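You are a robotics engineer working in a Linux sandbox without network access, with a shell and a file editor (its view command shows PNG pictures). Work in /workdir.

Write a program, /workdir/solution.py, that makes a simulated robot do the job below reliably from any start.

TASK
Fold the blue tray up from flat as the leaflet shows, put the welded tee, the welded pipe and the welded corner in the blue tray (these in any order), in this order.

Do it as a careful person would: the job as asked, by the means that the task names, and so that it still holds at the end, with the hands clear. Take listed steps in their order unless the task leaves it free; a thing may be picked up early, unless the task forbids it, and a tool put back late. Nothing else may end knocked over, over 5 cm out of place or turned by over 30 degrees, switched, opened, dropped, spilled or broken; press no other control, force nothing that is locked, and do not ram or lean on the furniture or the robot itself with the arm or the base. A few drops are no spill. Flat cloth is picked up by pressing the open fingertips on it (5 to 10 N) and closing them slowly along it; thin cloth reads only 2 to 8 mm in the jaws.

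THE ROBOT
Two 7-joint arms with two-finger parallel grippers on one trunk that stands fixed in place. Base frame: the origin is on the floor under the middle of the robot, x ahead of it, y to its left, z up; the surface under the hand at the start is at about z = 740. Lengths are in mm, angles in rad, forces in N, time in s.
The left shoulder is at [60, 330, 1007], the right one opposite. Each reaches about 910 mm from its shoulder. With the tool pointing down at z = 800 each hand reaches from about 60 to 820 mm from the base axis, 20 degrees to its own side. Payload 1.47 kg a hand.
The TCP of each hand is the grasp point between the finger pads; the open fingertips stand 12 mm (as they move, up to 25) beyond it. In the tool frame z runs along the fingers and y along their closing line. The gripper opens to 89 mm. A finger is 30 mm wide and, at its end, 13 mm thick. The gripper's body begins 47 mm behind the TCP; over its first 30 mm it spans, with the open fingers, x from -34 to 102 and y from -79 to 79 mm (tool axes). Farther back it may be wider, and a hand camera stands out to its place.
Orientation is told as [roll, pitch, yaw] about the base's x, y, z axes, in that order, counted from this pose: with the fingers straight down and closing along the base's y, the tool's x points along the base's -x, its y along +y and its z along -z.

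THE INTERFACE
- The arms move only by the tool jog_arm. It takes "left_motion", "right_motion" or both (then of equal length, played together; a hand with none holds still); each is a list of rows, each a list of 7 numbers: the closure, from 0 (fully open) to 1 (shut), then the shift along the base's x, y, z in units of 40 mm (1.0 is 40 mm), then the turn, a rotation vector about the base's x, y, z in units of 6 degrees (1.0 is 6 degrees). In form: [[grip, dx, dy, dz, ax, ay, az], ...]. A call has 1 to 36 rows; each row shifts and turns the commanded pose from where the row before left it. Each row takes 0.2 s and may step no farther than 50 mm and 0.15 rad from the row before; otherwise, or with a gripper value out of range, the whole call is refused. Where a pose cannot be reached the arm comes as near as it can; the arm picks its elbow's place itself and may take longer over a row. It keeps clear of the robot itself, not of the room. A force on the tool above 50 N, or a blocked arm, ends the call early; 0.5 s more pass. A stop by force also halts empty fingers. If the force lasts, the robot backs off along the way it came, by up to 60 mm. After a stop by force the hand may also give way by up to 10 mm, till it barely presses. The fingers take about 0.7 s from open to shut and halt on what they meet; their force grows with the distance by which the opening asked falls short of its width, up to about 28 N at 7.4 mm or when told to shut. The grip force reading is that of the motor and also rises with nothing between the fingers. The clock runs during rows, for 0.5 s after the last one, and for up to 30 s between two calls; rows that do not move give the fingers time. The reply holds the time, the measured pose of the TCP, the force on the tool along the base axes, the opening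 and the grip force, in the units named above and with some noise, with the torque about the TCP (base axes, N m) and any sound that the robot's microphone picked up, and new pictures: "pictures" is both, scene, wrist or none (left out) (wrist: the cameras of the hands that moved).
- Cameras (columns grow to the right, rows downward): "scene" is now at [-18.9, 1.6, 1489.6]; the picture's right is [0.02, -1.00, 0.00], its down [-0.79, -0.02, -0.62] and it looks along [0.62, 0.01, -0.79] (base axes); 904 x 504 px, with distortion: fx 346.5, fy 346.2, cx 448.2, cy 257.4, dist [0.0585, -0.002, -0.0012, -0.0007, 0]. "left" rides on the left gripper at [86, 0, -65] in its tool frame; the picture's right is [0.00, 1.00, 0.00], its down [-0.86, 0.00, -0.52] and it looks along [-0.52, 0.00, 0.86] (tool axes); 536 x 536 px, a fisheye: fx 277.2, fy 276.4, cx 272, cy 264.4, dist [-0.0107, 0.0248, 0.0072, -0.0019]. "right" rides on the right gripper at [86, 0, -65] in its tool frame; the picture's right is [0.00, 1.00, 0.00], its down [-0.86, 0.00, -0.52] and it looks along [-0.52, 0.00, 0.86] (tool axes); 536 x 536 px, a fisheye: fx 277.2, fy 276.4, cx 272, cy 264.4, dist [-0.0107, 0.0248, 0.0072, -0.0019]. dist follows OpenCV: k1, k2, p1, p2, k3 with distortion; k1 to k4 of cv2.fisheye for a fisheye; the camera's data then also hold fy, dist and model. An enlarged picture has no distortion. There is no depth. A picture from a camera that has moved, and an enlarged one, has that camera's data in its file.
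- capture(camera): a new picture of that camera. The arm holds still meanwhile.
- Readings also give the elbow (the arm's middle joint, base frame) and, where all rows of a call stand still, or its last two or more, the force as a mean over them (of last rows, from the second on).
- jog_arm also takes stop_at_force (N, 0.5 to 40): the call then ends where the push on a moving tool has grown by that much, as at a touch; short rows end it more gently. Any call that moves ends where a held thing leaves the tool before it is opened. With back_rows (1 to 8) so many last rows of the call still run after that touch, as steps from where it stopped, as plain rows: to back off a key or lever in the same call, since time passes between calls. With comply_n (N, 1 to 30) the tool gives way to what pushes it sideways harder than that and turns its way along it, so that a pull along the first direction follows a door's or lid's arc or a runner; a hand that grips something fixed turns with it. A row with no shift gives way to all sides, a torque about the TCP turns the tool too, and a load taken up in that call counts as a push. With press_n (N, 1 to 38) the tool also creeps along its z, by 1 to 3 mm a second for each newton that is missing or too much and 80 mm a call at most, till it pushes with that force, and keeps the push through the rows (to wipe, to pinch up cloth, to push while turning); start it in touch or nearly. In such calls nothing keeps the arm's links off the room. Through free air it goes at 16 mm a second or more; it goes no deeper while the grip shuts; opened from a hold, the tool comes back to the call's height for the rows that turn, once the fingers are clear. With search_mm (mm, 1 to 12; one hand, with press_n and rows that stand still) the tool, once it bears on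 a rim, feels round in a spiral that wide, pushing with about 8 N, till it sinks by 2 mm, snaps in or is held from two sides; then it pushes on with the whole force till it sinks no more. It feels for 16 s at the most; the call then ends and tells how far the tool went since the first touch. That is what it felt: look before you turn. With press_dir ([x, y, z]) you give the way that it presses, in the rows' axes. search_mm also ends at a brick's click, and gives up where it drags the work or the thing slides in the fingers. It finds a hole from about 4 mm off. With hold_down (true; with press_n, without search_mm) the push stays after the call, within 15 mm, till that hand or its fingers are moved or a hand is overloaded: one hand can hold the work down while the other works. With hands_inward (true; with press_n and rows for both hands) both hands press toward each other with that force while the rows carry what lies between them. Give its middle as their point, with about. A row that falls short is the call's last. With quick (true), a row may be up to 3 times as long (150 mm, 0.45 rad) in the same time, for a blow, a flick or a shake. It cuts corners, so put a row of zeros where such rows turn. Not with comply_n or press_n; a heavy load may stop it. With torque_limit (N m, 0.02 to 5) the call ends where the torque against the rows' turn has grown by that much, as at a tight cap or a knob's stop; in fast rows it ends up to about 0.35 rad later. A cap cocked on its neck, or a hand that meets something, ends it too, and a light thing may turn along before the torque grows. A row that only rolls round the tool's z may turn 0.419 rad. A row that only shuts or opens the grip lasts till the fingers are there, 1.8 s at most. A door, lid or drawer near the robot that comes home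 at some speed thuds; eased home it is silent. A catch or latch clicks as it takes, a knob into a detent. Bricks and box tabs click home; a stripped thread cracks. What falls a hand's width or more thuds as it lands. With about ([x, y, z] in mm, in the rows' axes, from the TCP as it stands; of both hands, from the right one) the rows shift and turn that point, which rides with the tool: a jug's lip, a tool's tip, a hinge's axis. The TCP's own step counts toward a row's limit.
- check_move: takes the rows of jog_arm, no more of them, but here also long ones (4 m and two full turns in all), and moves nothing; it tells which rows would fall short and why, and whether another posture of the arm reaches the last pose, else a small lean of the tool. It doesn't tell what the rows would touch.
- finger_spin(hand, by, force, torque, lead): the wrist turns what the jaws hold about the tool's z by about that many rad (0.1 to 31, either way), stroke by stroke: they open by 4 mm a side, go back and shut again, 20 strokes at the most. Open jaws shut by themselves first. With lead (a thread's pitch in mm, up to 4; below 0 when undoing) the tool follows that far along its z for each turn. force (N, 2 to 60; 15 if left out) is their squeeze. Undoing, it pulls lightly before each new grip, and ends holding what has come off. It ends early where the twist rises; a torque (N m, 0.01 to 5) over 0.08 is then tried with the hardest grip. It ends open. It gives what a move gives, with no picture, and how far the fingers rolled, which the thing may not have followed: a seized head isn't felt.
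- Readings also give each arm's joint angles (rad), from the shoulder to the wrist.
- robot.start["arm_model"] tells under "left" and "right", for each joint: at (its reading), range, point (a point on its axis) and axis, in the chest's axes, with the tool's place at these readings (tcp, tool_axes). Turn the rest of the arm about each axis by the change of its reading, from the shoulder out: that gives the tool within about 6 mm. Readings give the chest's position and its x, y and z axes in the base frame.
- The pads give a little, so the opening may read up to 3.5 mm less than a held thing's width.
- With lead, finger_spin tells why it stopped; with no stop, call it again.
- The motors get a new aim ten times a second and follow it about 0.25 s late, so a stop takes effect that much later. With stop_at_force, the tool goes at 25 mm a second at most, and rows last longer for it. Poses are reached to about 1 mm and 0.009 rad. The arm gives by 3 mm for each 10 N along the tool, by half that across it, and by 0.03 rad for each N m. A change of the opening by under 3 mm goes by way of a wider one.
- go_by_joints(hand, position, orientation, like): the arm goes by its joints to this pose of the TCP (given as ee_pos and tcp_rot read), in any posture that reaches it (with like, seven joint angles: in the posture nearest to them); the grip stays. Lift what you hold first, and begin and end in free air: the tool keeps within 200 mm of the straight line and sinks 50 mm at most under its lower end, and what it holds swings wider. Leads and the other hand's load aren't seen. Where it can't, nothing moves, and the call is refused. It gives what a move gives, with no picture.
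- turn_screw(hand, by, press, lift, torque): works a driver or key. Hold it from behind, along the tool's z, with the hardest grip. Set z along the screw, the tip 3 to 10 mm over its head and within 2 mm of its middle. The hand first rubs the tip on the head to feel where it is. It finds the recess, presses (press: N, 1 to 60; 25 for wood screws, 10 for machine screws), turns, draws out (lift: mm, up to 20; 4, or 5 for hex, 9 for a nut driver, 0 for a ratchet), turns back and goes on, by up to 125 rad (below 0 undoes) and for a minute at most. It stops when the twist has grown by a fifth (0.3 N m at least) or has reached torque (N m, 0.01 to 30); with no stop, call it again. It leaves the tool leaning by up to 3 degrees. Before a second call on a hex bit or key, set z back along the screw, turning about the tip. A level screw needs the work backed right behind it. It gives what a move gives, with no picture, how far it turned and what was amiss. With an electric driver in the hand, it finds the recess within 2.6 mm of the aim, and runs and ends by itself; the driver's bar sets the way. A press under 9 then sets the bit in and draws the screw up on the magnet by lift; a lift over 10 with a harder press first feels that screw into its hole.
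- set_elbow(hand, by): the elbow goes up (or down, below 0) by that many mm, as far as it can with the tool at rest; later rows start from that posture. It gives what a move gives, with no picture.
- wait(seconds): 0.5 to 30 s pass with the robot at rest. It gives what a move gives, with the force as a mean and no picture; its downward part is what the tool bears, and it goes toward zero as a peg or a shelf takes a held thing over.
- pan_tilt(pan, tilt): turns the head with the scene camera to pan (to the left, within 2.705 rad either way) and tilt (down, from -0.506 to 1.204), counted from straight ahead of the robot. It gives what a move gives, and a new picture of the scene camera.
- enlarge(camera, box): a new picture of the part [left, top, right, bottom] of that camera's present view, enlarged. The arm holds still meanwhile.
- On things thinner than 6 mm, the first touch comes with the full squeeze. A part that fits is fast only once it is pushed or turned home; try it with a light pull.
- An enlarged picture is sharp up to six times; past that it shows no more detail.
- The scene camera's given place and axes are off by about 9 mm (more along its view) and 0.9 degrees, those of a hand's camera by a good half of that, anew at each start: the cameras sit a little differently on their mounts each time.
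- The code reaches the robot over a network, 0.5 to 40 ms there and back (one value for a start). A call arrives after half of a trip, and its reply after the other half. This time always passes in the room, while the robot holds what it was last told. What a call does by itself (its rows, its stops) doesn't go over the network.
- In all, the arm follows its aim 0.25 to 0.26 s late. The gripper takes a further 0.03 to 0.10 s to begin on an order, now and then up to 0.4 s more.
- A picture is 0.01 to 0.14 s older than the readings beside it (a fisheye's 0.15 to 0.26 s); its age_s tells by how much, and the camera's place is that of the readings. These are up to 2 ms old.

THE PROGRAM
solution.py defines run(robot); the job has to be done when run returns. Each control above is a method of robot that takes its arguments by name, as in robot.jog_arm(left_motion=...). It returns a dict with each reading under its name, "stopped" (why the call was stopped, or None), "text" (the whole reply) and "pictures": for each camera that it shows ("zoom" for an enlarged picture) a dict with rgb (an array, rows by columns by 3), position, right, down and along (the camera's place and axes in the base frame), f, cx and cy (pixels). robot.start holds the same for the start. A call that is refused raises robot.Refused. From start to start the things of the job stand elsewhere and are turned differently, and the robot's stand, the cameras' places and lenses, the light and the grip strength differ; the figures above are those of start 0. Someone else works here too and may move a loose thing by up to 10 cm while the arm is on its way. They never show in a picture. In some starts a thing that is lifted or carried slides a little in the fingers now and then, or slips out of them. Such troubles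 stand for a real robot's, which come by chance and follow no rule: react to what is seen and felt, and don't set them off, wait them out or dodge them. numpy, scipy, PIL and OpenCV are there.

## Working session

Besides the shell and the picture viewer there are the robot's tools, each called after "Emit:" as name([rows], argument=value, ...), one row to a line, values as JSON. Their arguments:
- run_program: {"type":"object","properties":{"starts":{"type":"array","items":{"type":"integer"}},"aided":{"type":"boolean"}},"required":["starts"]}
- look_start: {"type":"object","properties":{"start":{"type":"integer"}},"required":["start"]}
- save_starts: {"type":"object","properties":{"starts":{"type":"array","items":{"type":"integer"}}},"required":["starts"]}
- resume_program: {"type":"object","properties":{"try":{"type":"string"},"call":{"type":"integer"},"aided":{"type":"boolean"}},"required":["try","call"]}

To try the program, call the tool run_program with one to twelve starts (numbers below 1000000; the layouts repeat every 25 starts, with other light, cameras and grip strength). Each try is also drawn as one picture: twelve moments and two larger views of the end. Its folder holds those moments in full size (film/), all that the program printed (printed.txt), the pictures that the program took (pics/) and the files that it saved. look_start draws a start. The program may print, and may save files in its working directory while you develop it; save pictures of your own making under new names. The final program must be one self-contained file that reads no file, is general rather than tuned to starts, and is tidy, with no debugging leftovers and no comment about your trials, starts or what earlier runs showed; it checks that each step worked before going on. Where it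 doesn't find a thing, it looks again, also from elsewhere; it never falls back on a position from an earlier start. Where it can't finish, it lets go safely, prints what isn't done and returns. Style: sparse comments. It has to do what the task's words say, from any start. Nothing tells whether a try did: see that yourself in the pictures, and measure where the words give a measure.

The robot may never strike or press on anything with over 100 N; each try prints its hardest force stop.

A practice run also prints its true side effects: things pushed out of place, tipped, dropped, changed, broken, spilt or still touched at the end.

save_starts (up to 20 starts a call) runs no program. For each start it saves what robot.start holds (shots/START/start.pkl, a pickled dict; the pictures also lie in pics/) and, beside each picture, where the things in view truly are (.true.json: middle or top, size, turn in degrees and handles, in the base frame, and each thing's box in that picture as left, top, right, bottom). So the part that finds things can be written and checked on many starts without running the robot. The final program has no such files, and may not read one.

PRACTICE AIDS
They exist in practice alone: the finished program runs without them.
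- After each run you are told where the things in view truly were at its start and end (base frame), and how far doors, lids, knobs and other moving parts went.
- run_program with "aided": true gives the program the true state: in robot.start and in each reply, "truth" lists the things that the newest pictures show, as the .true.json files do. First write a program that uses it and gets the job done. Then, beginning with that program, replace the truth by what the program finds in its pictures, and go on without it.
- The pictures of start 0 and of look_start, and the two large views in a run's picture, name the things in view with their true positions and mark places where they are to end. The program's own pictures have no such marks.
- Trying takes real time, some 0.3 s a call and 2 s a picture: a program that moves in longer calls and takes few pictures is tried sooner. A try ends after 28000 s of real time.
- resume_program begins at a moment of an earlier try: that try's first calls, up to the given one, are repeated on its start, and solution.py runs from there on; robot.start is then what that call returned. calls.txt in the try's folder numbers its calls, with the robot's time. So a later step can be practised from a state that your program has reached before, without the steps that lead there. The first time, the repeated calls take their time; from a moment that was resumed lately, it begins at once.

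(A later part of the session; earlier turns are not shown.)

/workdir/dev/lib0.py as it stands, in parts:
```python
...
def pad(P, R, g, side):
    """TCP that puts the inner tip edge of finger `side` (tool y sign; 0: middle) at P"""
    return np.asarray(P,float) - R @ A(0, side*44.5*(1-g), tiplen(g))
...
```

View /workdir/pics/m.png

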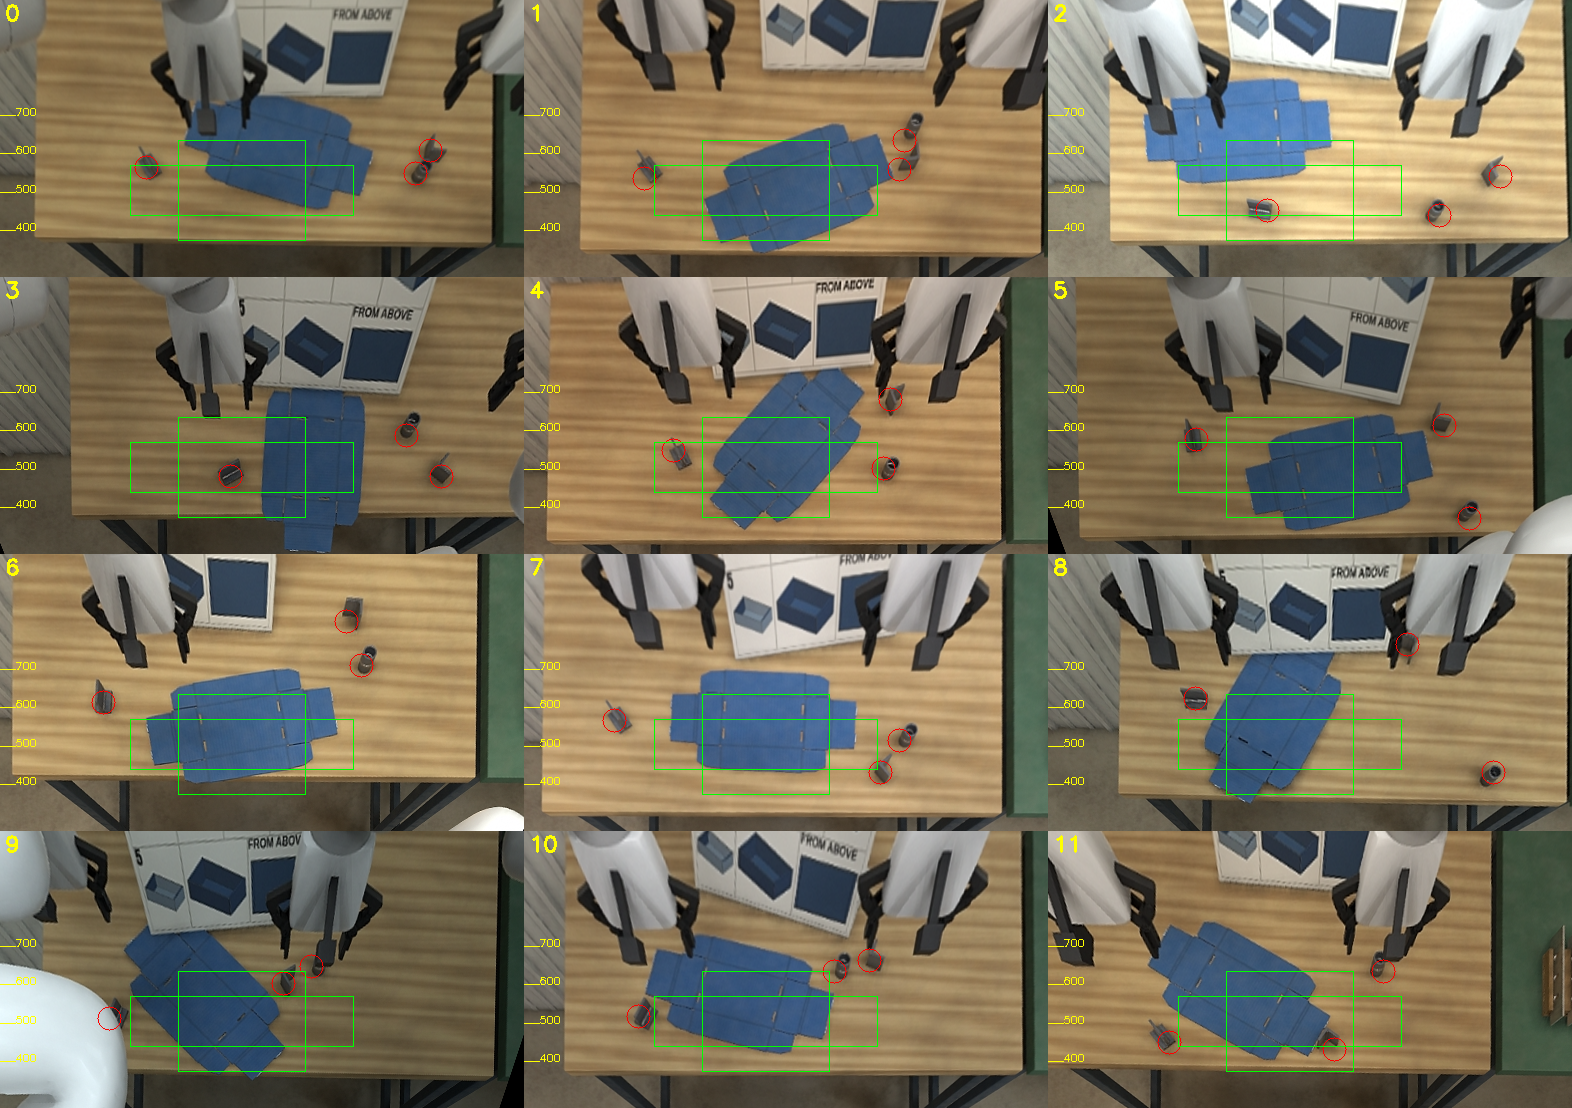

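```bash
mkdir -p /workdir/src; cd /workdir/src
cat > a_base.py <<'EOF'
"""Folds the blue tray from its flat blank and puts the three welded parts in it."""
import cv2
import numpy as np
from scipy.spatial.transform import Rotation

HANDS = ('left', 'right')
OTHER = {'left': 'right', 'right': 'left'}
SIDE = {'left': 1, 'right': -1}
DOWN = np.diag([-1.0, 1.0, -1.0])
UP = np.array([0.0, 0.0, 1.0])
STILL = [(None, None, None)]
OPENING = 89.0
POSTURE = {'left': [0.7, -0.3, -0.2, 2.0, -0.1, 1.35, -2.6], 'right': [1.45, -0.45, -0.85, 2.05, -0.35, 1.4, -2.4]}
JOINT_GIVE = np.array([0.5, 0.74, 1.66, 2.08, 5.5, 1.77, 0.0]) * 1e-6


class Trouble(Exception):
    """A step went wrong; the hands have to be freed before anything else is tried."""


class GiveUp(Exception):
    """The job cannot be finished."""


def vec(*values):
    return np.array(values, float)


def sin(degrees):
    return np.sin(np.radians(degrees))


def cos(degrees):
    return np.cos(np.radians(degrees))


def turn(rotvec):
    return Rotation.from_rotvec(rotvec).as_matrix()


def rx(degrees):
    return turn([np.radians(degrees), 0, 0])


def ry(degrees):
    return turn([0, np.radians(degrees), 0])


def rz(degrees):
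    return turn([0, 0, np.radians(degrees)])


def wrap(degrees, period=360):
    return (degrees + period / 2) % period - period / 2


def norm(v):
    return np.linalg.norm(v, axis=-1)


def closure(width):
    return float(np.clip(1 - width / OPENING, 0, 1))


def finger_length(grip):
    """How far the fingertips stand beyond the TCP."""
    return np.interp(grip, [0, 0.125, 0.25, 0.375, 0.5, 0.75, 1], [12.4, 16.3, 19.5, 22, 23.9, 25.3, 24.5])


def tip_at(point, rot, grip, finger=0):
    """The waypoint that puts one finger's inner tip edge (0: the middle between both) at a point."""
    return point - rot @ vec(0, finger * OPENING / 2 * (1 - grip), finger_length(grip)), rot, grip


class Arms:
    """Keeps the readings and the commanded poses, and turns waypoints (place, axes, closure) into rows."""

    def __init__(self, robot):
        self.robot = robot
        self.state = dict(robot.start)
        self.aim = {h: self.pose(h) for h in HANDS}
        self.grip = {h: closure(self.width(h)) for h in HANDS}
        self.clicks = 0

    def call(self, control, **args):
        reply = getattr(self.robot, control)(**args)
        self.state.update(reply)
        self.clicks += sum(line.count('click') for line in reply['text'].split('\n') if line.startswith('heard'))
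        return reply

    def pose(self, hand):
        rot = Rotation.from_euler('xyz', self.state[hand + '_tcp_rot']).as_matrix() @ DOWN
        return vec(*self.state[hand + '_ee_pos']), rot

    def force(self, hand):
        return vec(*self.state[hand + '_contact_force'])

    def width(self, hand):
        return self.state[hand + '_gripper_width']

    def joints(self, hand):
        """Point and axis of every joint, from the shoulder out, and the fingertip, in the chest's axes."""
        model = self.state['arm_model'][hand]
        rot, shift, joints = np.eye(3), np.zeros(3), []
        for point, axis, at, now in zip(model['point'], model['axis'], model['at'], self.state[hand + '_joint angles']):
            point, axis = rot @ point + shift, rot @ axis
            joints.append((point, axis))
            step = turn(axis * (now - at))
            rot, shift = step @ rot, step @ (shift - point) + point
        along = rot @ model['tool_axes'][2]
        return joints, rot @ model['tcp'] + shift + 24 * along, along

    def give(self, hand, force):
        """How far the fingertip yields to a force on it."""
        joints, tip, along = self.joints(hand)
        jacobian = np.array([np.cross(axis, tip - point) for point, axis in joints]).T
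        return (jacobian * JOINT_GIVE @ jacobian.T + 0.16 * np.outer(along, along) + 0.04 * np.eye(3)) @ force

    def rows(self, hand, way, step, swing):
        (place, rot), grip = self.aim[hand], self.grip[hand]
        rows = []
        for to_place, to_rot, to_grip in way:
            to_place = place if to_place is None else to_place
            to_rot = rot if to_rot is None else to_rot
            grip = grip if to_grip is None else to_grip
            shift, angle = to_place - place, Rotation.from_matrix(to_rot @ rot.T).as_rotvec()
            count = int(max(1, np.ceil(max(norm(shift) / step, norm(angle) / swing))))
            rows += [[float(v) for v in (grip, *shift / count / 40, *np.degrees(angle) / count / 6)]] * count
            place, rot = to_place, to_rot
        return rows, (place, rot), grip

    def both(self, ways, step=40, swing=0.14, carrying=False):
        """Plays the hands' waypoints together. False if a carried thing left the fingers."""
        plans = {h: self.rows(h, way, step, swing) for h, way in ways.items()}
        count = max(len(rows) for rows, _, _ in plans.values())
        for hand, (rows, self.aim[hand], self.grip[hand]) in plans.items():
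            rows += [[self.grip[hand], 0, 0, 0, 0, 0, 0]] * (count - len(rows))
        for first in range(0, count, 36):
            reply = self.call('jog_arm', **{h + '_motion': plan[0][first:first + 36] for h, plan in plans.items()})
            stopped = reply['stopped'] or ('out of reach' if 'out of reach' in reply['text'] else None)
            if not stopped:
                continue
            self.aim.update({h: self.pose(h) for h in plans})
            if 'left the tool' not in stopped:
                raise Trouble(stopped)
            if carrying:
                return False
            return self.both({h: [(*plan[1], plan[2])] for h, plan in plans.items()}, step, swing)
        return True

    def move(self, hand, *way, **how):
        return self.both({hand: way}, **how)

    def settle(self, *hands):
        """In free air: takes the poses that the hands really have as the commanded ones."""
        self.both({h: STILL * 2 for h in hands})
        self.aim.update({h: self.pose(h) for h in hands})

    def unwind(self, hand, place, rot):
        """Goes to a pose in free air by the joints, into the arm's usual posture."""
        angles = Rotation.from_matrix(rot @ DOWN).as_euler('xyz')
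        self.call('go_by_joints', hand=hand, position=place.tolist(), orientation=angles.tolist(), like=POSTURE[hand])
        self.settle(hand)
EOF
cat > z_dbg.py <<'EOF'


import pickle as _pk, time as _time
np.set_printoptions(precision=1, suppress=True, linewidth=200)
TRUTH = {}
RECORD = []
_init = Arms.__init__
def _init2(self, robot):
    _init(self, robot)
    if 'arm_model' not in self.state: self.state['arm_model'] = _ARM
    _note(robot.start)
Arms.__init__ = _init2
def _note(r):
    for t in r.get('truth', []) or []: TRUTH[t['name'].replace('blue tray ', '')] = t
_call = Arms.call
def _call2(self, control, **a):
    r = _call(self, control, **a); _note(r); self.n = getattr(self, 'n', 0) + 1
    if r.get('stopped') and 'left the tool' not in r['stopped']: print('   STOP', self.n, r['stopped'][:160])
    if 'left_ee_pos' in r:
        for l in r['text'].split('\n'):
            if l and not l.startswith(('left_', 'right_', 'clock', 'chest', 'head', 'left joints', 'right joints', 'stopped in', 'stops so far')): print('  >', self.n, l[:200])
    return r
Arms.call = _call2
def record(tag, arms, pics):
    pics = {k: {**v, 'rgb': cv2.imencode('.png', v['rgb'])[1]} for k, v in pics.items()}
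    RECORD.append(dict(tag=tag, pics=pics, truth=dict(TRUTH), state={k: v for k, v in arms.state.items() if k not in ('pictures', 'truth')}))
    _pk.dump(RECORD, open('rec.pkl', 'wb'))
_BOXES=[((-29,29),(-50,50),(-100,-47)),((-38,38),(-50,50),(-215,-100)),((-8,8),(-81,81),(-100,-36)),((68,104),(-16,16),(-104,-60)),((25,70),(-6,6),(-130,-90)),((-67,-30),(-22,22),(-145,-95)),((-15,15),(-14,14),(-47,24.5))]
_B=np.array(_BOXES,float)
_P=np.vstack([np.array(np.meshgrid(*[np.linspace(a,b,max(2,int((b-a)/12)+1)) for a,b in bx])).reshape(3,-1).T for bx in _BOXES])
def _gap(a,b):
    X=((_P@a[1].T+a[0])-b[0])@b[1]
    d=np.maximum(np.maximum(_B[None,:,:,0]-X[:,None],X[:,None]-_B[None,:,:,1]),0)
    return np.linalg.norm(d,axis=2).min()
_both=Arms.both
def _both2(s,ways,step=40,swing=.14,**kw):
    p={h:list(s.aim[h]) for h in HANDS}; m={h:s.rows(h,w,step,swing)[0] for h,w in ways.items()}; worst=1e9
    for i in range(max(len(v) for v in m.values())):
        for h,v in m.items():
            if i<len(v): p[h]=[p[h][0]+40*np.array(v[i][1:4]),turn(np.radians(6*np.array(v[i][4:])))@p[h][1]]
        if np.linalg.norm(p['left'][0]-p['right'][0])<330: worst=min(worst,_gap(p['left'],p['right']))
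    if worst<12: print('   !! hand gap %.0f at'%worst,getattr(s,'n',0))
    if worst<3: raise RuntimeError('hands would meet')
    return _both(s,ways,step,swing,**kw)
Arms.both=_both2
EOF
head -1 ../dev/ends.py | sed 's/^ARM=/_ARM=/' >> z_dbg.py
cat > mk.sh <<'EOF'
#!/bin/bash
cd /workdir/src; cat "$@" > /workdir/solution.py; python3 -m py_compile /workdir/solution.py
EOF
chmod +x mk.sh
cat > x_survey.py <<'EOF'
def project(c, P):
    M = np.array([c['right'], c['down'], c['along']])
    X = (P - c['position']) @ M.T
    d = c.get('dist'); fy = c.get('fy', c['f'])
    x, y = X[:, 0] / X[:, 2], X[:, 1] / X[:, 2]
    r2 = x * x + y * y; k = 1 + d[0] * r2 + d[1] * r2**2 + d[4] * r2**3
    return np.c_[c['f'] * x*k + c['cx'], fy * y*k + c['cy']]
def run(robot):
    a = Arms(robot)
    for h in HANDS:
        a.unwind(h, vec(400, SIDE[h]*450, 1000), DOWN); print(h, np.round(a.state[h+'_joint angles'],2).tolist(), a.pose(h)[0])
    c = a.call('pan_tilt', pan=0, tilt=0.9)['pictures']['scene']; record('scene', a, {'scene': c})
    def zoom(P, half, tag):
        u, v = project(c, np.array([P], float))[0]; hv = half*504/904
        record(tag, a, a.call('enlarge', camera='scene', box=[int(u-half), int(v-hv), int(u+half), int(v+hv)])['pictures'])
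    C = vec(*TRUTH['blue tray']['centre']); zoom(C, 150, 'blank')
    parts = [n for n in TRUTH if n.startswith('welded')]
    for n in parts: zoom(TRUTH[n]['centre'], 75, 'z '+n)
    for h in HANDS:
        for yaw in (-60*SIDE[h], 50*SIDE[h]):
            p = C + rz(yaw)@vec(-80, 0, 0); p[2] = 960
            try: a.move(h, (p, rz(yaw)@DOWN, 0), *STILL)
            except Trouble as e: print('trouble', e)
            record('cal '+h, a, a.call('capture', camera=h)['pictures'])
        for n in parts:
            P = vec(*TRUTH[n]['centre'])
            if (P[1] > 0) == (h == 'left'):
                p = vec(min(P[0]-10, 650), P[1], 880)
                a.move(h, (p+UP*60, DOWN, 0), (p, None, None), *STILL)
                record('w '+n, a, a.call('capture', camera=h)['pictures'])
                a.move(h, (p+UP*60, None, None))
        a.move(h, (vec(400, SIDE[h]*450, 1000), DOWN, 0)); print(h, np.round(a.state[h+'_joint angles'],2).tolist())
    r = robot.check_move(right_motion=[[0, 12, 0, -5, 0, 0, 0]]); print({k: v for k, v in r.items() if k != 'truth'})
    r = robot.check_move(right_motion=[[0, 5, 0, -5, 0, 0, 0]]); print({k: v for k, v in r.items() if k != 'truth'})
EOF
./mk.sh a_base.py z_dbg.py x_survey.py
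```

```text
(no output)
```

Emit:
run_program(starts=[6,9], aided=true)

```text
start 6: the program ran to its end; ended at 40 s after 30 calls; force stops 0; side effects: none; picture: runs/050_start6/film.png
truly, at the start (base frame, mm): blue tray middle [556.0, 55.0, 741.0], turned -80.0 degrees; welded tee middle [615.0, 410.0, 758.0], turned -4.0 degrees; blue tray inside top [559.0, 56.0, 743.0], turned -80.0 degrees; welded pipe middle [709.0, -259.0, 760.0], turned -1.0 degrees; welded corner middle [825.0, -222.0, 758.0], turned 88.0 degrees; blue tray left outer wall middle [532.0, 193.0, 741.0], turned to 0.0 degrees (shut 90.0, open 0.0); blue tray left wall top middle [526.0, 227.0, 741.0], turned to 0.0 degrees (shut 90.0, open 0.0); blue tray left inner wall middle [520.0, 261.0, 741.0], turned to 0.0 degrees (shut 90.0, open 0.0); blue tray left front ear middle [437.0, 171.0, 741.0], turned to 0.0 degrees (shut 90.0, open 0.0); blue tray left back ear middle [628.0, 204.0, 741.0], turned to 0.0 degrees (shut 90.0, open 0.0); blue tray front wall middle [459.0, 38.0, 741.0], turned to 0.0 degrees (shut 90.0, open 0.0); long apron middle [654.0, -701.0, 767.0], turned 0.0 degrees; blue tray back wall middle [652.0, 72.0, 741.0], turned to 0.0 degrees (shut 90.0, open 0.0); long apron middle [654.0, -747.0, 767.0], turned 0.0 degrees; long rib middle [654.0, -793.0, 767.0], turned 0.0 degrees; long rib middle [654.0, -839.0, 767.0], turned 0.0 degrees
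truly, at the end (base frame, mm): blue tray middle [556.0, 55.0, 741.0], turned -80.0 degrees; welded tee middle [615.0, 410.0, 758.0], turned -4.0 degrees; blue tray inside top [559.0, 56.0, 743.0], turned -80.0 degrees; welded pipe middle [709.0, -259.0, 760.0], turned -1.0 degrees; welded corner middle [825.0, -222.0, 758.0], turned 88.0 degrees; blue tray left inner wall middle [520.0, 261.0, 741.0], turned to 0.0 degrees (shut 90.0, open 0.0); blue tray left wall top middle [526.0, 227.0, 741.0], turned to 0.0 degrees (shut 90.0, open 0.0); blue tray left front ear middle [437.0, 171.0, 741.0], turned to 0.0 degrees (shut 90.0, open 0.0); blue tray left outer wall middle [532.0, 193.0, 741.0], turned to 0.0 degrees (shut 90.0, open 0.0); blue tray left back ear middle [628.0, 204.0, 741.0], turned to 0.0 degrees (shut 90.0, open 0.0); long apron middle [654.0, -701.0, 767.0], turned 0.0 degrees; blue tray right inner wall middle [591.0, -151.0, 741.0], turned to 0.0 degrees (shut 90.0, open 0.0); blue tray right front ear middle [483.0, -94.0, 741.0], turned to 0.0 degrees (shut 90.0, open 0.0)
truly, parts that move: blue tray left outer wall turns from 90 (shut) to 0 (open) degrees: 0 at the start, 0 to 0 on the way, 0 at the end; blue tray left wall top turns from 90 (shut) to 0 (open) degrees: 0 at the start, 0 to 0 on the way, 0 at the end; blue tray left inner wall turns from 90 (shut) to 0 (open) degrees: 0 at the start, 0 to 0 on the way, 0 at the end; blue tray left front ear turns from 90 (shut) to 0 (open) degrees: 0 at the start, 0 to 0 on the way, 0 at the end; blue tray left back ear turns from 90 (shut) to 0 (open) degrees: 0 at the start, 0 to 0 on the way, 0 at the end; blue tray front wall turns from 90 (shut) to 0 (open) degrees: 0 at the start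, 0 to 0 on the way, 0 at the end; blue tray back wall turns from 90 (shut) to 0 (open) degrees: 0 at the start, 0 to 0 on the way, 0 at the end; blue tray right inner wall turns from 90 (shut) to 0 (open) degrees: 0 at the start, 0 to 0 on the way, 0 at the end
left [0.82, -0.72, -0.91, 2.29, -0.56, 1.38, -2.97] [400.  449.9 999.8]
right [1.05, -0.95, -0.99, 2.27, -0.75, 1.54, -2.79] [ 400.5 -450.1  999.8]
left [1.19, -1.15, -0.99, 2.26, -0.89, 1.7, -2.66]
  > 20 right hand out of reach, approached as far as the arm can: row 11 (row 11: joint 1 at its end (1 is at the shoulder); short by 9.0 mm and 0.122 rad)
trouble out of reach
right [1.38, -1.37, -0.96, 2.21, -1.01, 1.92, -2.53]
{'stopped': None, 'text': 'right hand would fall short: row 1 (row 1: joint 7 at its end (1 is at the shoulder); short by 125.0 mm and 0.0 rad; no clear posture reaches the last pose from here)', 'right hand would fall short': 'row 1 (row 1: joint 7 at its end (1 is at the shoulder); short by 125.0 mm and 0.0 rad; no clear posture reaches the last pose from here)', 'pictures': {}}
{'stopped': None, 'text': 'every row is in reach', 'every row is in reach': '', 'pictures': {}}

start 9: the program ran to its end; ended at 38 s after 30 calls; force stops 0; side effects: none; picture: runs/050_start9/film.png
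truly, at the start (base frame, mm): blue tray middle [564.0, 167.0, 742.0], turned -134.0 degrees; welded tee middle [512.0, 396.0, 758.0], turned -21.0 degrees; blue tray inside top [566.0, 165.0, 744.0], turned -134.0 degrees; welded pipe middle [649.0, -130.0, 760.0], turned -80.0 degrees; welded corner middle [604.0, -58.0, 758.0], turned -148.0 degrees; blue tray left front ear middle [588.0, 332.0, 742.0], turned to -0.0 degrees (shut 90.0, open 0.0); blue tray right inner wall middle [418.0, 17.0, 742.0], turned to -0.0 degrees (shut 90.0, open 0.0); blue tray front wall middle [493.0, 236.0, 742.0], turned to 0.8 degrees (shut 90.0, open 0.0); blue tray right back ear middle [539.0, 3.0, 745.0], turned to -0.0 degrees (shut 90.0, open 0.0); blue tray right wall top middle [442.0, 42.0, 742.0], turned to -0.0 degrees (shut 90.0, open 0.0); blue tray right outer wall middle [466.0, 67.0, 742.0], turned to 0.1 degrees (shut 90.0, open 0.0); blue tray left outer wall middle [661.0, 268.0, 744.0], turned to 2.7 degrees (shut 90.0, open 0.0); blue tray left wall top middle [685.0, 293.0, 745.0], turned to -0.6 degrees (shut 90.0, open 0.0); blue tray left inner wall middle [709.0, 318.0, 746.0], turned to -1.3 degrees (shut 90.0, open 0.0); blue tray right front ear middle [400.0, 138.0, 742.0], turned to 0.4 degrees (shut 90.0, open 0.0); blue tray back wall middle [634.0, 99.0, 745.0], turned to 2.2 degrees (shut 90.0, open 0.0)
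truly, at the end (base frame, mm): blue tray middle [564.0, 167.0, 742.0], turned -134.0 degrees; welded tee middle [512.0, 396.0, 758.0], turned -21.0 degrees; blue tray inside top [566.0, 165.0, 744.0], turned -134.0 degrees; welded pipe middle [649.0, -130.0, 760.0], turned -80.0 degrees; welded corner middle [604.0, -58.0, 758.0], turned -148.0 degrees; blue tray left front ear middle [588.0, 332.0, 742.0], turned to -0.0 degrees (shut 90.0, open 0.0); blue tray front wall middle [493.0, 236.0, 742.0], turned to 0.8 degrees (shut 90.0, open 0.0); blue tray right front ear middle [400.0, 138.0, 742.0], turned to 0.4 degrees (shut 90.0, open 0.0); blue tray left outer wall middle [661.0, 268.0, 744.0], turned to 2.7 degrees (shut 90.0, open 0.0); blue tray left wall top middle [685.0, 293.0, 745.0], turned to -0.6 degrees (shut 90.0, open 0.0); blue tray left inner wall middle [709.0, 318.0, 746.0], turned to -1.3 degrees (shut 90.0, open 0.0); long apron middle [604.0, -751.0, 767.0], turned 0.0 degrees
truly, parts that move: blue tray left front ear turns from 90 (shut) to 0 (open) degrees: -0 at the start, -0 to -0 on the way, -0 at the end; blue tray right inner wall turns from 90 (shut) to 0 (open) degrees: -0 at the start, -0 to -0 on the way, -0 at the end; blue tray front wall turns from 90 (shut) to 0 (open) degrees: 0.8 at the start, 0.8 to 0.8 on the way, 0.8 at the end; blue tray right back ear turns from 90 (shut) to 0 (open) degrees: -0 at the start, -0 to -0 on the way, -0 at the end; blue tray right wall top turns from 90 (shut) to 0 (open) degrees: -0 at the start, -0 to -0 on the way, -0 at the end; blue tray right outer wall turns from 90 (shut) to 0 (open) degrees: 0.1 at the start, 0.1 to 0.1 on the way, 0.1 at the end; blue tray left outer wall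 turns from 90 (shut) to 0 (open) degrees: 2.7 at the start, 2.7 to 2.7 on the way, 2.7 at the end; blue tray left wall top turns from 90 (shut) to 0 (open) degrees: -0.6 at the start, -0.6 to -0.6 on the way, -0.6 at the end
left [0.83, -0.73, -0.92, 2.29, -0.56, 1.38, -2.96] [ 400.2  449.9 1000. ]
right [1.05, -0.96, -0.99, 2.27, -0.76, 1.54, -2.79] [ 399.7 -450.  1000.1]
  > 10 left hand out of reach, approached as far as the arm can: row 8 (row 8: joint 7 at its end (1 is at the shoulder); short by 7.0 mm and 0.035 rad)
trouble out of reach
left [1.59, -1.64, -0.84, 2.18, -1.16, 2.2, -2.4]
  > 18 right hand out of reach, approached as far as the arm can: row 15 (row 15: joint 1 at its end (1 is at the shoulder); short by 26.0 mm and 0.052 rad)
trouble out of reach
  > 20 right hand out of reach, approached as far as the arm can: row 1 (row 1: joint 1 at its end (1 is at the shoulder); short by 11.0 mm and 0.122 rad)
trouble out of reach
right [1.31, -1.3, -0.97, 2.23, -0.97, 1.84, -2.57]
{'stopped': None, 'text': 'right hand would fall short: row 1 (row 1: joint 7 at its end (1 is at the shoulder); short by 120.0 mm and 0.0 rad; no clear posture reaches the last pose from here)', 'right hand would fall short': 'row 1 (row 1: joint 7 at its end (1 is at the shoulder); short by 120.0 mm and 0.0 rad; no clear posture reaches the last pose from here)', 'pictures': {}}
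{'stopped': None, 'text': 'every row is in reach', 'every row is in reach': '', 'pictures': {}}
```

```bash
cd /workdir; cat > src/rec.py <<'EOF'
import pickle,cv2,numpy as np,glob
def load(d):
    R=pickle.load(open(f'/workdir/runs/{d}/rec.pkl','rb'))
    for r in R:
        for v in r['pics'].values(): v['rgb']=cv2.imdecode(v['rgb'],1)
    return R
def mont(ims,cols,w,out='/workdir/pics/m.png'):
    ims=[cv2.resize(np.ascontiguousarray(i),(w,int(i.shape[0]*w/i.shape[1])),interpolation=cv2.INTER_AREA if w<i.shape[1] else cv2.INTER_CUBIC) for i in ims]
    rows=[]
    for k in range(0,len(ims),cols):
        r=ims[k:k+cols]; h=max(i.shape[0] for i in r); r=[np.pad(i,((0,h-i.shape[0]),(0,0),(0,0))) for i in r]
        r+= [r[0]*0]*(cols-len(r)); rows.append(np.hstack(r))
    cv2.imwrite(out,np.vstack(rows)[...,::-1])
EOF
cd src; python3 -c "
from rec import *
R=load('050_start6')+load('050_start9')
for r in R[:12]: print(r['tag'],[(k,v['rgb'].shape,round(v['f']),round(v['cx']),round(v['cy'])) for k,v in r['pics'].items()])
print({k:v for k,v in R[1]['pics']['zoom'].items() if k!='rgb'})
ims=[r['pics']['zoom']['rgb'] for r in R if r['tag'].startswith('z ')]
ims=[i[i.shape[0]//2-150:i.shape[0]//2+150,i.shape[1]//2-150:i.shape[1]//2+150] for i in ims]
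ims+=[list(r['pics'].values())[0]['rgb'][100:420,108:428] for r in R if r['tag'].startswith('w ')]
mont(ims,6,300)
m=R[0]['state']['arm_model']
for h in m:
  for k,v in m[h].items(): print(h,k,np.round(v,2).tolist())
"
```

```text
scene [('scene', (504, 904, 3), 408, 448, 257)]
blank [('zoom', (506, 904, 3), 1233, 523, 236)]
z welded tee [('zoom', (506, 904, 3), 2472, 1501, 364)]
z welded pipe [('zoom', (506, 904, 3), 2488, -169, 544)]
z welded corner [('zoom', (506, 904, 3), 2480, -41, 724)]
cal left [('left', (536, 536, 3), 277, 272, 264)]
cal left [('left', (536, 536, 3), 277, 272, 264)]
w welded tee [('left', (536, 536, 3), 277, 272, 264)]
cal right [('right', (536, 536, 3), 277, 272, 264)]
cal right [('right', (536, 536, 3), 277, 272, 264)]
w welded pipe [('right', (536, 536, 3), 277, 272, 264)]
w welded corner [('right', (536, 536, 3), 277, 272, 264)]
{'position': array([-1.8600e+01, -1.0000e-01,  1.4899e+03]), 'right': array([-0.0011, -1.    ,  0.    ]), 'down': array([-0.7843,  0.0009, -0.6204]), 'along': array([ 6.204e-01, -7.000e-04, -7.843e-01]), 'f': 1232.7, 'cx': 523.0, 'cy': 236.1, 'age_s': 0.137}
left at [0.26, -0.02, 0.04, 2.01, 0.0, 1.15, -2.84]
left range [[-3.05, 3.05], [-2.02, 2.06], [-3.05, 3.05], [-0.05, 3.16], [-3.05, 3.05], [-1.66, 3.11], [-3.05, 3.05]]
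left point [[60.0, 330.0, 0.0], [60.0, 330.0, 0.0], [55.3, 331.2, 293.0], [105.4, 315.7, 293.8], [434.2, 213.9, 224.0], [434.2, 213.9, 224.0], [506.8, 191.5, 127.0]]
left axis [[0.0, 0.0, -1.0], [0.25, 0.97, 0.0], [0.02, -0.0, -1.0], [0.3, 0.96, 0.0], [-0.87, 0.27, 0.41], [0.3, 0.96, 0.0], [0.0, 0.0, 1.0]]Traceback (most recent call last):
  File "<string>", line 12, in <module>
    for k,v in m[h].items(): print(h,k,np.round(v,2).tolist())
                                       ~~~~~~~~^^^^^
    return _wrapfunc(a, 'round', decimals=decimals, out=out)
    return _wrapit(obj, method, *args, **kwds)
    result = getattr(arr, method)(*args, **kwds)
numpy._core._exceptions._UFuncOutputCastingError: Cannot cast ufunc 'multiply' output from dtype('float64') to dtype('bool') with casting rule 'same_kind'
```

View /workdir/pics/m.png

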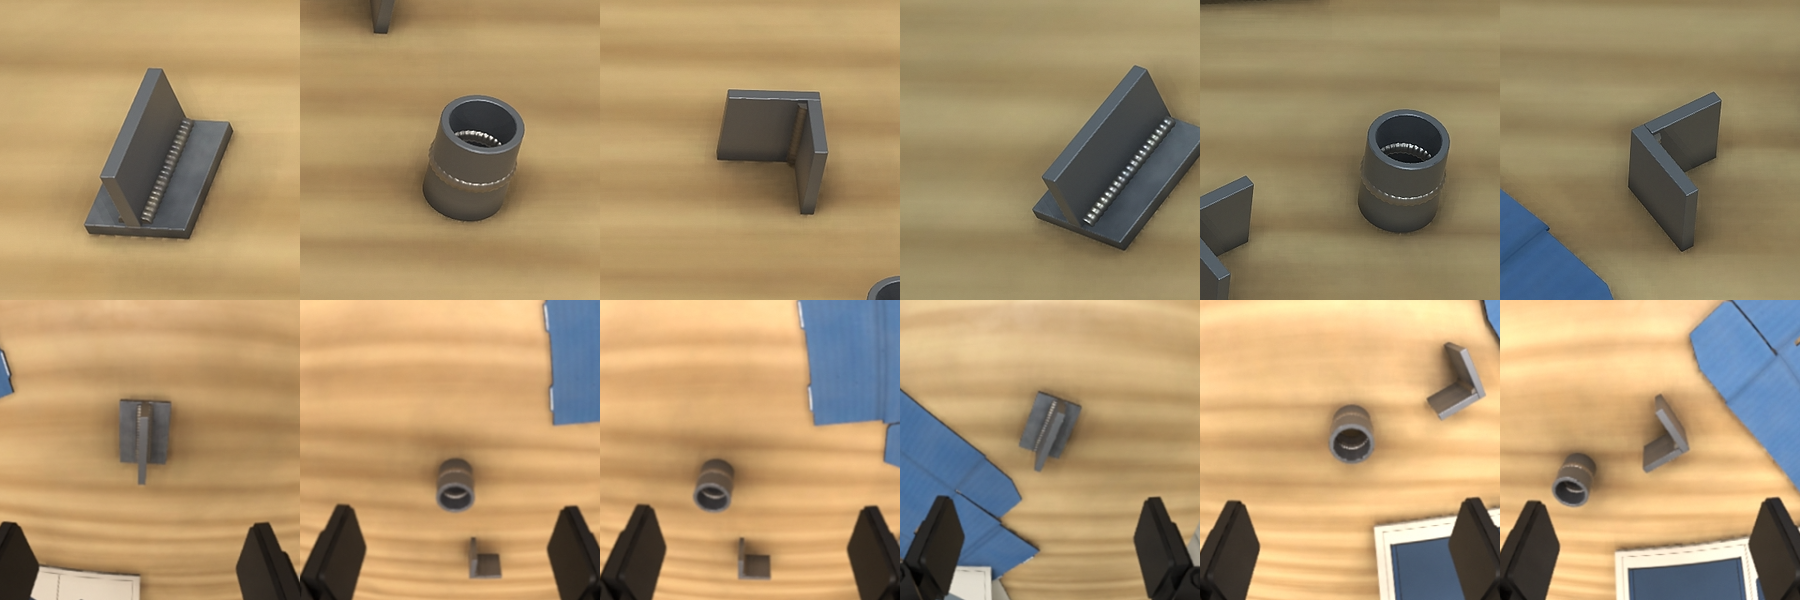

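```bash
cd /workdir; cat dev/e14.py; ls runs | tail -28 | tr '\n' ' '; for d in runs/026_start7 runs/03[2-5]_start7; do echo; echo == $d; grep -v '^  >' $d/printed.txt | cut -c1-170 | head -34; done
```

```text
def run(robot):
    g = Rig(robot); g.cap(); t=Tray(g); look(g,'start')
    roll(g,'left',t)
032_start7 033_start7 034_start7 035_start7 036_start8 037_start8 038_start0 038_start8 039_start33 040_start8 041_start3 041_start8 042_start3 042_start8 043_start3 044_start3 044_start8 045_start0 045_start3 046_start3 047_start3 048_start0 048_start4 048_start9 049_start0 049_start4 050_start6 050_start9 
== runs/026_start7
   STOP stopped in row 3 (left hand): the held thing left the tool; the commanded pose is now the measured one
drag  [505.0, 56.0, 741.0] -91.0 0
31 l 120 30.6 F 18.3 5.0 | r 122 30.4 F 22.1 5.8 | BW=30 FW=29 [504.0, 56.0, 741.0] -91.0 0
rel BW=10 FW=10 [507.0, 55.0, 741.0] -91.0 0
top l 32 32.8 F 5.5 5.2 | r 129 0.1 F 4.5 1.2 | BW=138 FW=10 LBE=-3 RBE=-3 [506.0, 58.0, 741.0] -90.0 0
top l 73 4.7 F 4.1 1.5 | r 29 32.3 F 4.3 5.0 | BW=91 FW=137 LBE=-1 LFE=-2 RBE=-1 RFE=-2 [516.0, 56.0, 741.0] -89.0 0
long BW=83 FW=82 LBE=-1 LFE=-1 RBE=-1 RFE=-1 [513.0, 56.0, 741.0] -89.0 0
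hold [ 2.3  0.  12. ]
top [ 0.4 -0.1 -0.5] BW=82 FW=76 LBE=-1 LFE=158 RBE=-1 RFE=-1 [513.0, 57.0, 741.0] -89.0 0
top [ 0.3  0.6 -0.1] BW=77 FW=76 LBE=155 LFE=94 RBE=-1 RFE=-1 [512.0, 57.0, 741.0] -89.0 0
   STOP stopped in row 3 (right hand): the held thing left the tool; the commanded pose is now the measured one
ears BW=77 FW=76 LBE=92 LFE=94 RBE=-1 RFE=-1 [512.0, 57.0, 741.0] -89.0 0
hold [ 4.4 -1.9 11.5]
top [ 1.6 -0.2  0.4] BW=77 FW=77 LBE=92 LFE=94 RBE=-1 RFE=153 [511.0, 58.0, 741.0] -89.0 0
top [-0.9 -0.8  0.4] BW=76 FW=77 LBE=92 LFE=94 RBE=158 RFE=91 [511.0, 58.0, 741.0] -89.0 0
   STOP stopped in row 3 (left hand): the held thing left the tool; the commanded pose is now the measured one
ears BW=67 FW=77 LBE=92 LFE=94 RBE=76 RFE=91 [511.0, 58.0, 741.0] -89.0 0
0 l 239 -0.1 F 8.5 1.2 | r 240 -0.0 F 11.0 2.0 | BW=67 FW=77 LBE=92 LFE=94 RBE=76 RFE=91 [510.0, 58.0, 741.0] -89.0 0
1 l 239 6.8 F 8.8 0.4 | r 238 7.1 F 8.6 0.2 | BW=67 FW=77 LBE=92 LFE=94 LIW=1 LOW=2 LWT=1 RBE=76 RFE=91 RIW=1 ROW=2 RWT=1 [511.0, 58.0, 741.0] -89.0 0
7 l 238 7.6 F 14.2 0.9 | r 239 7.0 F 13.1 1.1 | BW=67 FW=77 LBE=92 LFE=94 LIW=2 LOW=2 LWT=2 RBE=76 RFE=91 RIW=1 ROW=2 RWT=1 [511.0, 58.0, 741.0] -89.0 0
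14 l 237 13.7 F 12.7 1.9 | r 237 14.6 F 14.4 2.7 | BW=67 FW=77 LBE=92 LFE=94 LIW=6 LWT=6 RBE=76 RFE=91 RIW=7 RWT=6 [511.0, 58.0, 741.0] -89.0 0
24 l 234 25.2 F 13.5 3.5 | r 234 24.6 F 14.5 3.2 | BW=67 FW=77 LBE=92 LFE=94 LIW=12 LWT=11 RBE=76 RFE=91 RIW=12 RWT=11 [511.0, 58.0, 741.0] -89.0 0
35 l 229 34.4 F 13.4 5.2 | r 229 35.2 F 14.2 6.9 | BW=67 FW=77 LBE=92 LFE=94 LIW=19 LWT=14 RBE=76 RFE=91 RIW=20 RWT=14 [511.0, 58.0, 741.0] -89.0 0
45 l 223 42.1 F 12.9 9.5 | r 222 43.7 F 13.8 10.4 | BW=67 FW=77 LBE=92 LFE=94 LIW=30 LWT=12 RBE=76 RFE=91 RIW=34 RWT=10 [511.0, 58.0, 741.0] -89.0 0
rel BW=67 FW=77 LBE=92 LFE=94 LIW=11 RBE=76 RFE=90 RIW=13 [511.0, 57.0, 742.0] -89.0 0
22 l 217 23.7 F 2.2 0.1 | r 217 23.9 F 2.9 0.0 | BW=67 FW=76 LBE=92 LFE=93 LIW=20 LOW=3 LWT=6 RBE=77 RFE=90 RIW=41 ROW=9 RWT=15 [513.0, 42.0, 741.0] -89.0 0
40 l 197 52.5 F 1.8 0.6 | r 199 51.7 F 1.3 0.7 | BW=67 FW=76 LBE=92 LFE=93 LIW=22 LOW=13 LWT=9 RBE=77 RFE=90 RIW=41 ROW=28 RWT=15 [512.0, 34.0, 743.0] -89.0 1
60 l 167 74.4 F 1.7 0.7 | r 168 75.0 F 1.2 0.4 | BW=67 FW=76 LBE=92 LFE=93 LIW=35 LOW=21 LWT=17 RBE=77 RFE=90 RIW=26 ROW=59 RWT=8 [512.0, 33.0, 741.0] -89.0 0
84 l 119 91.5 F 1.0 -0.4 | r 120 92.8 F 1.1 0.8 | BW=67 FW=76 LBE=92 LFE=93 LIW=28 LOW=47 LWT=13 RBE=100 RFE=107 RIW=31 ROW=94 RWT=11 [513.0, 18.0, 741.0] -89.0 0
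103 l 80 93.0 F 0.7 0.7 | r 81 94.0 F 1.9 2.9 | BW=67 FW=75 LBE=92 LFE=93 LIW=23 LOW=75 LWT=10 RBE=110 RFE=127 RIW=44 ROW=98 RWT=18 [513.0, 19.0, 741.0] -89.0 0
up l 80 93.0 F 0.7 0.7 | r 81 94.0 F 1.9 2.9 | BW=67 FW=75 LBE=92 LFE=93 LIW=23 LOW=75 LWT=10 RBE=110 RFE=127 RIW=44 ROW=98 RWT=18 [513.0, 19.0, 741.0] -89.0 0
rest BW=67 FW=74 LBE=91 LFE=93 LIW=16 LOW=35 LWT=5 RBE=94 RFE=91 RIW=22 ROW=51 RWT=6 [513.0, 26.0, 741.0] -89.0 0
touch [ 0.5 -0.4] [0.  0.2] w 62.3 62.2 BW=67 FW=74 LBE=91 LFE=93 LIW=16 LOW=47 LWT=5 RBE=94 RFE=90 RIW=22 ROW=75 RWT=6 [512.0, 35.0, 741.0] -89.0 0
-30 [ 0.4 -0.8] [-0.3  1.2] w 62.3 62.5 BW=67 FW=74 LBE=91 LFE=93 LIW=15 LOW=71 LWT=5 RBE=102 RFE=108 RIW=39 ROW=95 RWT=16 [512.0, 23.0, 742.0] -89.0 0

== runs/032_start7
start BW=83 FW=82 LBE=92 LFE=93 LIW=10 RBE=77 RFE=89 RIW=11 510 56 -89/0
touch [-0.1  0.2  4. ] RBE=83 RFE=91 507 55 -89/0
brace [-0.5 -0.6  6.7] 90.5 BW=86 FW=87 507 55 -89/0
brace [0.3 0.3 7. ] 92.9 BW=90 FW=90 507 55 -89/0
brace [0.2 1.  8.5] 95.6 BW=92 FW=92 507 55 -89/0
brace [ 0.6  0.3 13. ] 98.5  507 55 -89/0
70 z 71.8 [-0.2  2.8  0.9] w 63.0 LIW=32 LOW=9 LWT=15 507 55 -89/0
106 z 106.4 [0.3 1.8 0.1] w 62.1 LIW=56 LOW=34 507 55 -89/0
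165 z 89.3 [0.1 0.3 1.1] w 54.5 LIW=71 LOW=78 LWT=12 507 55 -89/0
180 z 81.1 [ 2.  -0.4  2.6] w 48.8 LIW=84 LOW=80 RBE=85 507 55 -89/0
192 z 74.9 [0.6 0.4 1.6] w 46.5 LIW=95 LOW=84 LWT=10 507 55 -89/0
205 z 70.8 [ 1.  -2.3  1.8] w 43.0 LIW=107 507 55 -89/0
220 z 67.9 [-0.6 -2.9  4.3] w 36.8 LIW=120 507 55 -90/0
235 z 62.5 [0.9 1.8 2.2] w 30.2 BW=90 LBE=90 LFE=90 LIW=134 LOW=90 LWT=8 RFE=86 510 60 -91/0
250 z 59.5 [-2.2 -0.7  5.8] w 23.4 LIW=139 LWT=15 RBE=88 RFE=89 512 55 -91/0
262 z 55.3 [-3.3  0.1  8.5] w 17.7 LIW=131 LWT=35 514 55 -92/0
w11 z 53.2 [-2.1 -0.2  4.5] w 13.6 LIW=126 LWT=46 514 55 -92/0
16 z 47.2 [-1.5  2.2  6.3] w 9.6 LIW=123 LWT=56 515 55 -91/0
12 z 42.4 [-0.5 -0.6  5.3] w 11.9 LWT=54 RBE=90 516 56 -91/0
9 z 38.5 [1.  1.7 2.7] w 13.1 LWT=52 517 56 -91/0
6 z 37.3 [1.3 1.4 3.1] w 12.4 LWT=54 517 56 -91/0
3 z 35.0 [-0.4  1.8  7.6] w 12.4  517 56 -91/0
0 z 34.6 [-3.5  3.8 14.2] w 12.4 LIW=121 LWT=56 517 56 -91/0
-3 z 33.5 [-4.1  5.1 18.9] w 12.4 BW=88 LIW=113 LWT=64 517 56 -91/0
shut z 33.3 [-2.1  3.2 16.6] w 10.1 LWT=66 RFE=91 518 54 -91/0
free z 140.3 [ 0.  -0.3  0.5] w 44.1 FW=90 LBE=88 LIW=80 LOW=52 LWT=35 RFE=86 515 60 -89/0

== runs/033_start7
start BW=88 LBE=90 LFE=90 LIW=114 LOW=90 LWT=66 RBE=90 RFE=91 RIW=11 518 54 -91/0
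0 z 32.5 [-2.5  4.9 18.5] w 11.0 LIW=109 LWT=70 518 54 -91/0
1 z 32.5 [-4.4  5.8 24.5] w 11.0  518 54 -91/0
2 z 32.4 [-6.1  7.5 28.9] w 11.0  518 54 -91/0
3 z 32.3 [-5.8  6.9 32.9] w 11.0  518 54 -91/0
4 z 32.2 [-8.2  8.7 39.1] w 11.0 BW=86 518 54 -91/0
5 z 32.1 [-8.8  8.1 41.3] w 11.0  518 54 -91/0
pressed z 32.1 [-8.8  8.1 41.3] w 11.0  518 54 -91/0
shut z 31.9 [-8.4 10.6 45.7] w 10.7  518 54 -91/0
free z 139.6 [-0.2  0.4  0. ] w 45.1 FW=89 LBE=87 LIW=77 LOW=52 LWT=40 RFE=89 517 59 -90/0

== runs/034_start7
start BW=92 FW=92 LBE=92 LFE=93 RBE=84 RFE=92 RIW=11 507 55 -89/0
70 z 72.2 [-0.4  2.8  1.3] w 63.2 LIW=35 LOW=7 LWT=15 507 55 -89/0
106 z 110.7 [0.5 2.3 0.8] w 62.5 LIW=58 LOW=35 LWT=13 507 55 -89/0
165 z 93.5 [ 0.6 -0.3  1.6] w 54.2 LIW=72 LOW=78 507 55 -89/0
180 z 84.4 [ 1.  -0.4  2.4] w 49.0 LIW=86 LOW=80 507 55 -89/0
192 z 78.2 [0.3 0.7 2.5] w 46.5 LIW=95 LOW=85 LWT=10 507 55 -89/0
205 z 74.1 [ 0.3 -0.4  2.3] w 42.2 LIW=107 507 55 -89/0
220 z 68.6 [ 1.2 -1.   0.2] w 35.8 LIW=123 507 55 -89/0
235 z 63.8 [ 0.9 -0.6  2.7] w 29.1 LBE=90 LFE=90 LIW=136 LOW=89 LWT=8 507 56 -89/0
250 z 59.9 [-0.7 -0.9  6.6] w 23.6 LIW=139 LWT=15 RBE=86 507 56 -89/0
262 z 54.7 [ 1.6 -0.3  5.6] w 17.1 LIW=129 LWT=38 507 56 -89/0
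w11 z 52.4 [-0.1 -0.2  7. ] w 12.8 LIW=125 LWT=50 507 56 -89/0
16 z 46.0 [ 0.1 -0.2  4.4] w 11.5 LIW=123 LWT=53 507 57 -89/0
12 z 44.3 [-3.   0.6 10.7] w 11.5 LWT=55 507 57 -89/0
9 z 43.3 [-4.2  1.8 18.4] w 11.2 LIW=117 LWT=60 507 57 -89/0
6 z 42.0 [-5.6  1.4 21.6] w 11.2 LIW=108 LWT=70 507 57 -89/0
3 z 41.6 [-6.2  2.3 27.2] w 11.4  507 57 -89/0
0 z 41.7 [-6.7  9.  37.6] w 12.5 FW=88 RBE=88 507 59 -90/0
shut z 41.2 [-4.6  8.2 37. ] w 11.8  507 59 -90/0
free z 142.9 [-0.5 -0.3  0.8] w 43.8 BW=87 LBE=88 LIW=78 LOW=52 LWT=39 506 62 -90/0

== runs/035_start7
start BW=90 FW=91 LBE=90 LFE=90 LIW=123 LOW=90 LWT=53 RBE=86 RFE=89 RIW=11 509 59 -90/0
pinch z 43.8 [-1.3  2.5 12. ] w 9.8 13.8 LWT=57 509 59 -90/0
0 z 43.5 [-3.3  1.7 16. ] w 9.8 12.9 LIW=120 LWT=59 509 59 -90/0
1 z 43.3 [-5.1  2.8 21.7] w 9.8 12.8  509 58 -90/0
2 z 43.1 [-6.2  4.5 28. ] w 10.1 13.2 LIW=118 LWT=62 509 58 -90/0
3 z 42.2 [-8.1  5.4 32.4] w 10.3 13.7 LIW=108 LWT=72 509 58 -90/0
4 z 41.0 [-7.1  6.7 34. ] w 10.3 14.2 LIW=100 LWT=80 509 58 -90/0
5 z 40.5 [-7.   7.  39.6] w 10.3 14.5 LIW=97 LWT=84 509 58 -90/0
pressed z 40.5 [-7.   7.  39.6] w 10.3 14.5  509 58 -90/0
shut z 39.6 [-5.8  6.5 37.5] w 10.3 27.6 LIW=94 LWT=87 509 58 -90/0
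open z 40.1 [0.6 0.  1.6] w 17.8 0.0 RBE=88 511 58 -90/0
free z 155.3 [-0.4 -1.   1.1] w 45.0 0.2  511 58 -90/0
```

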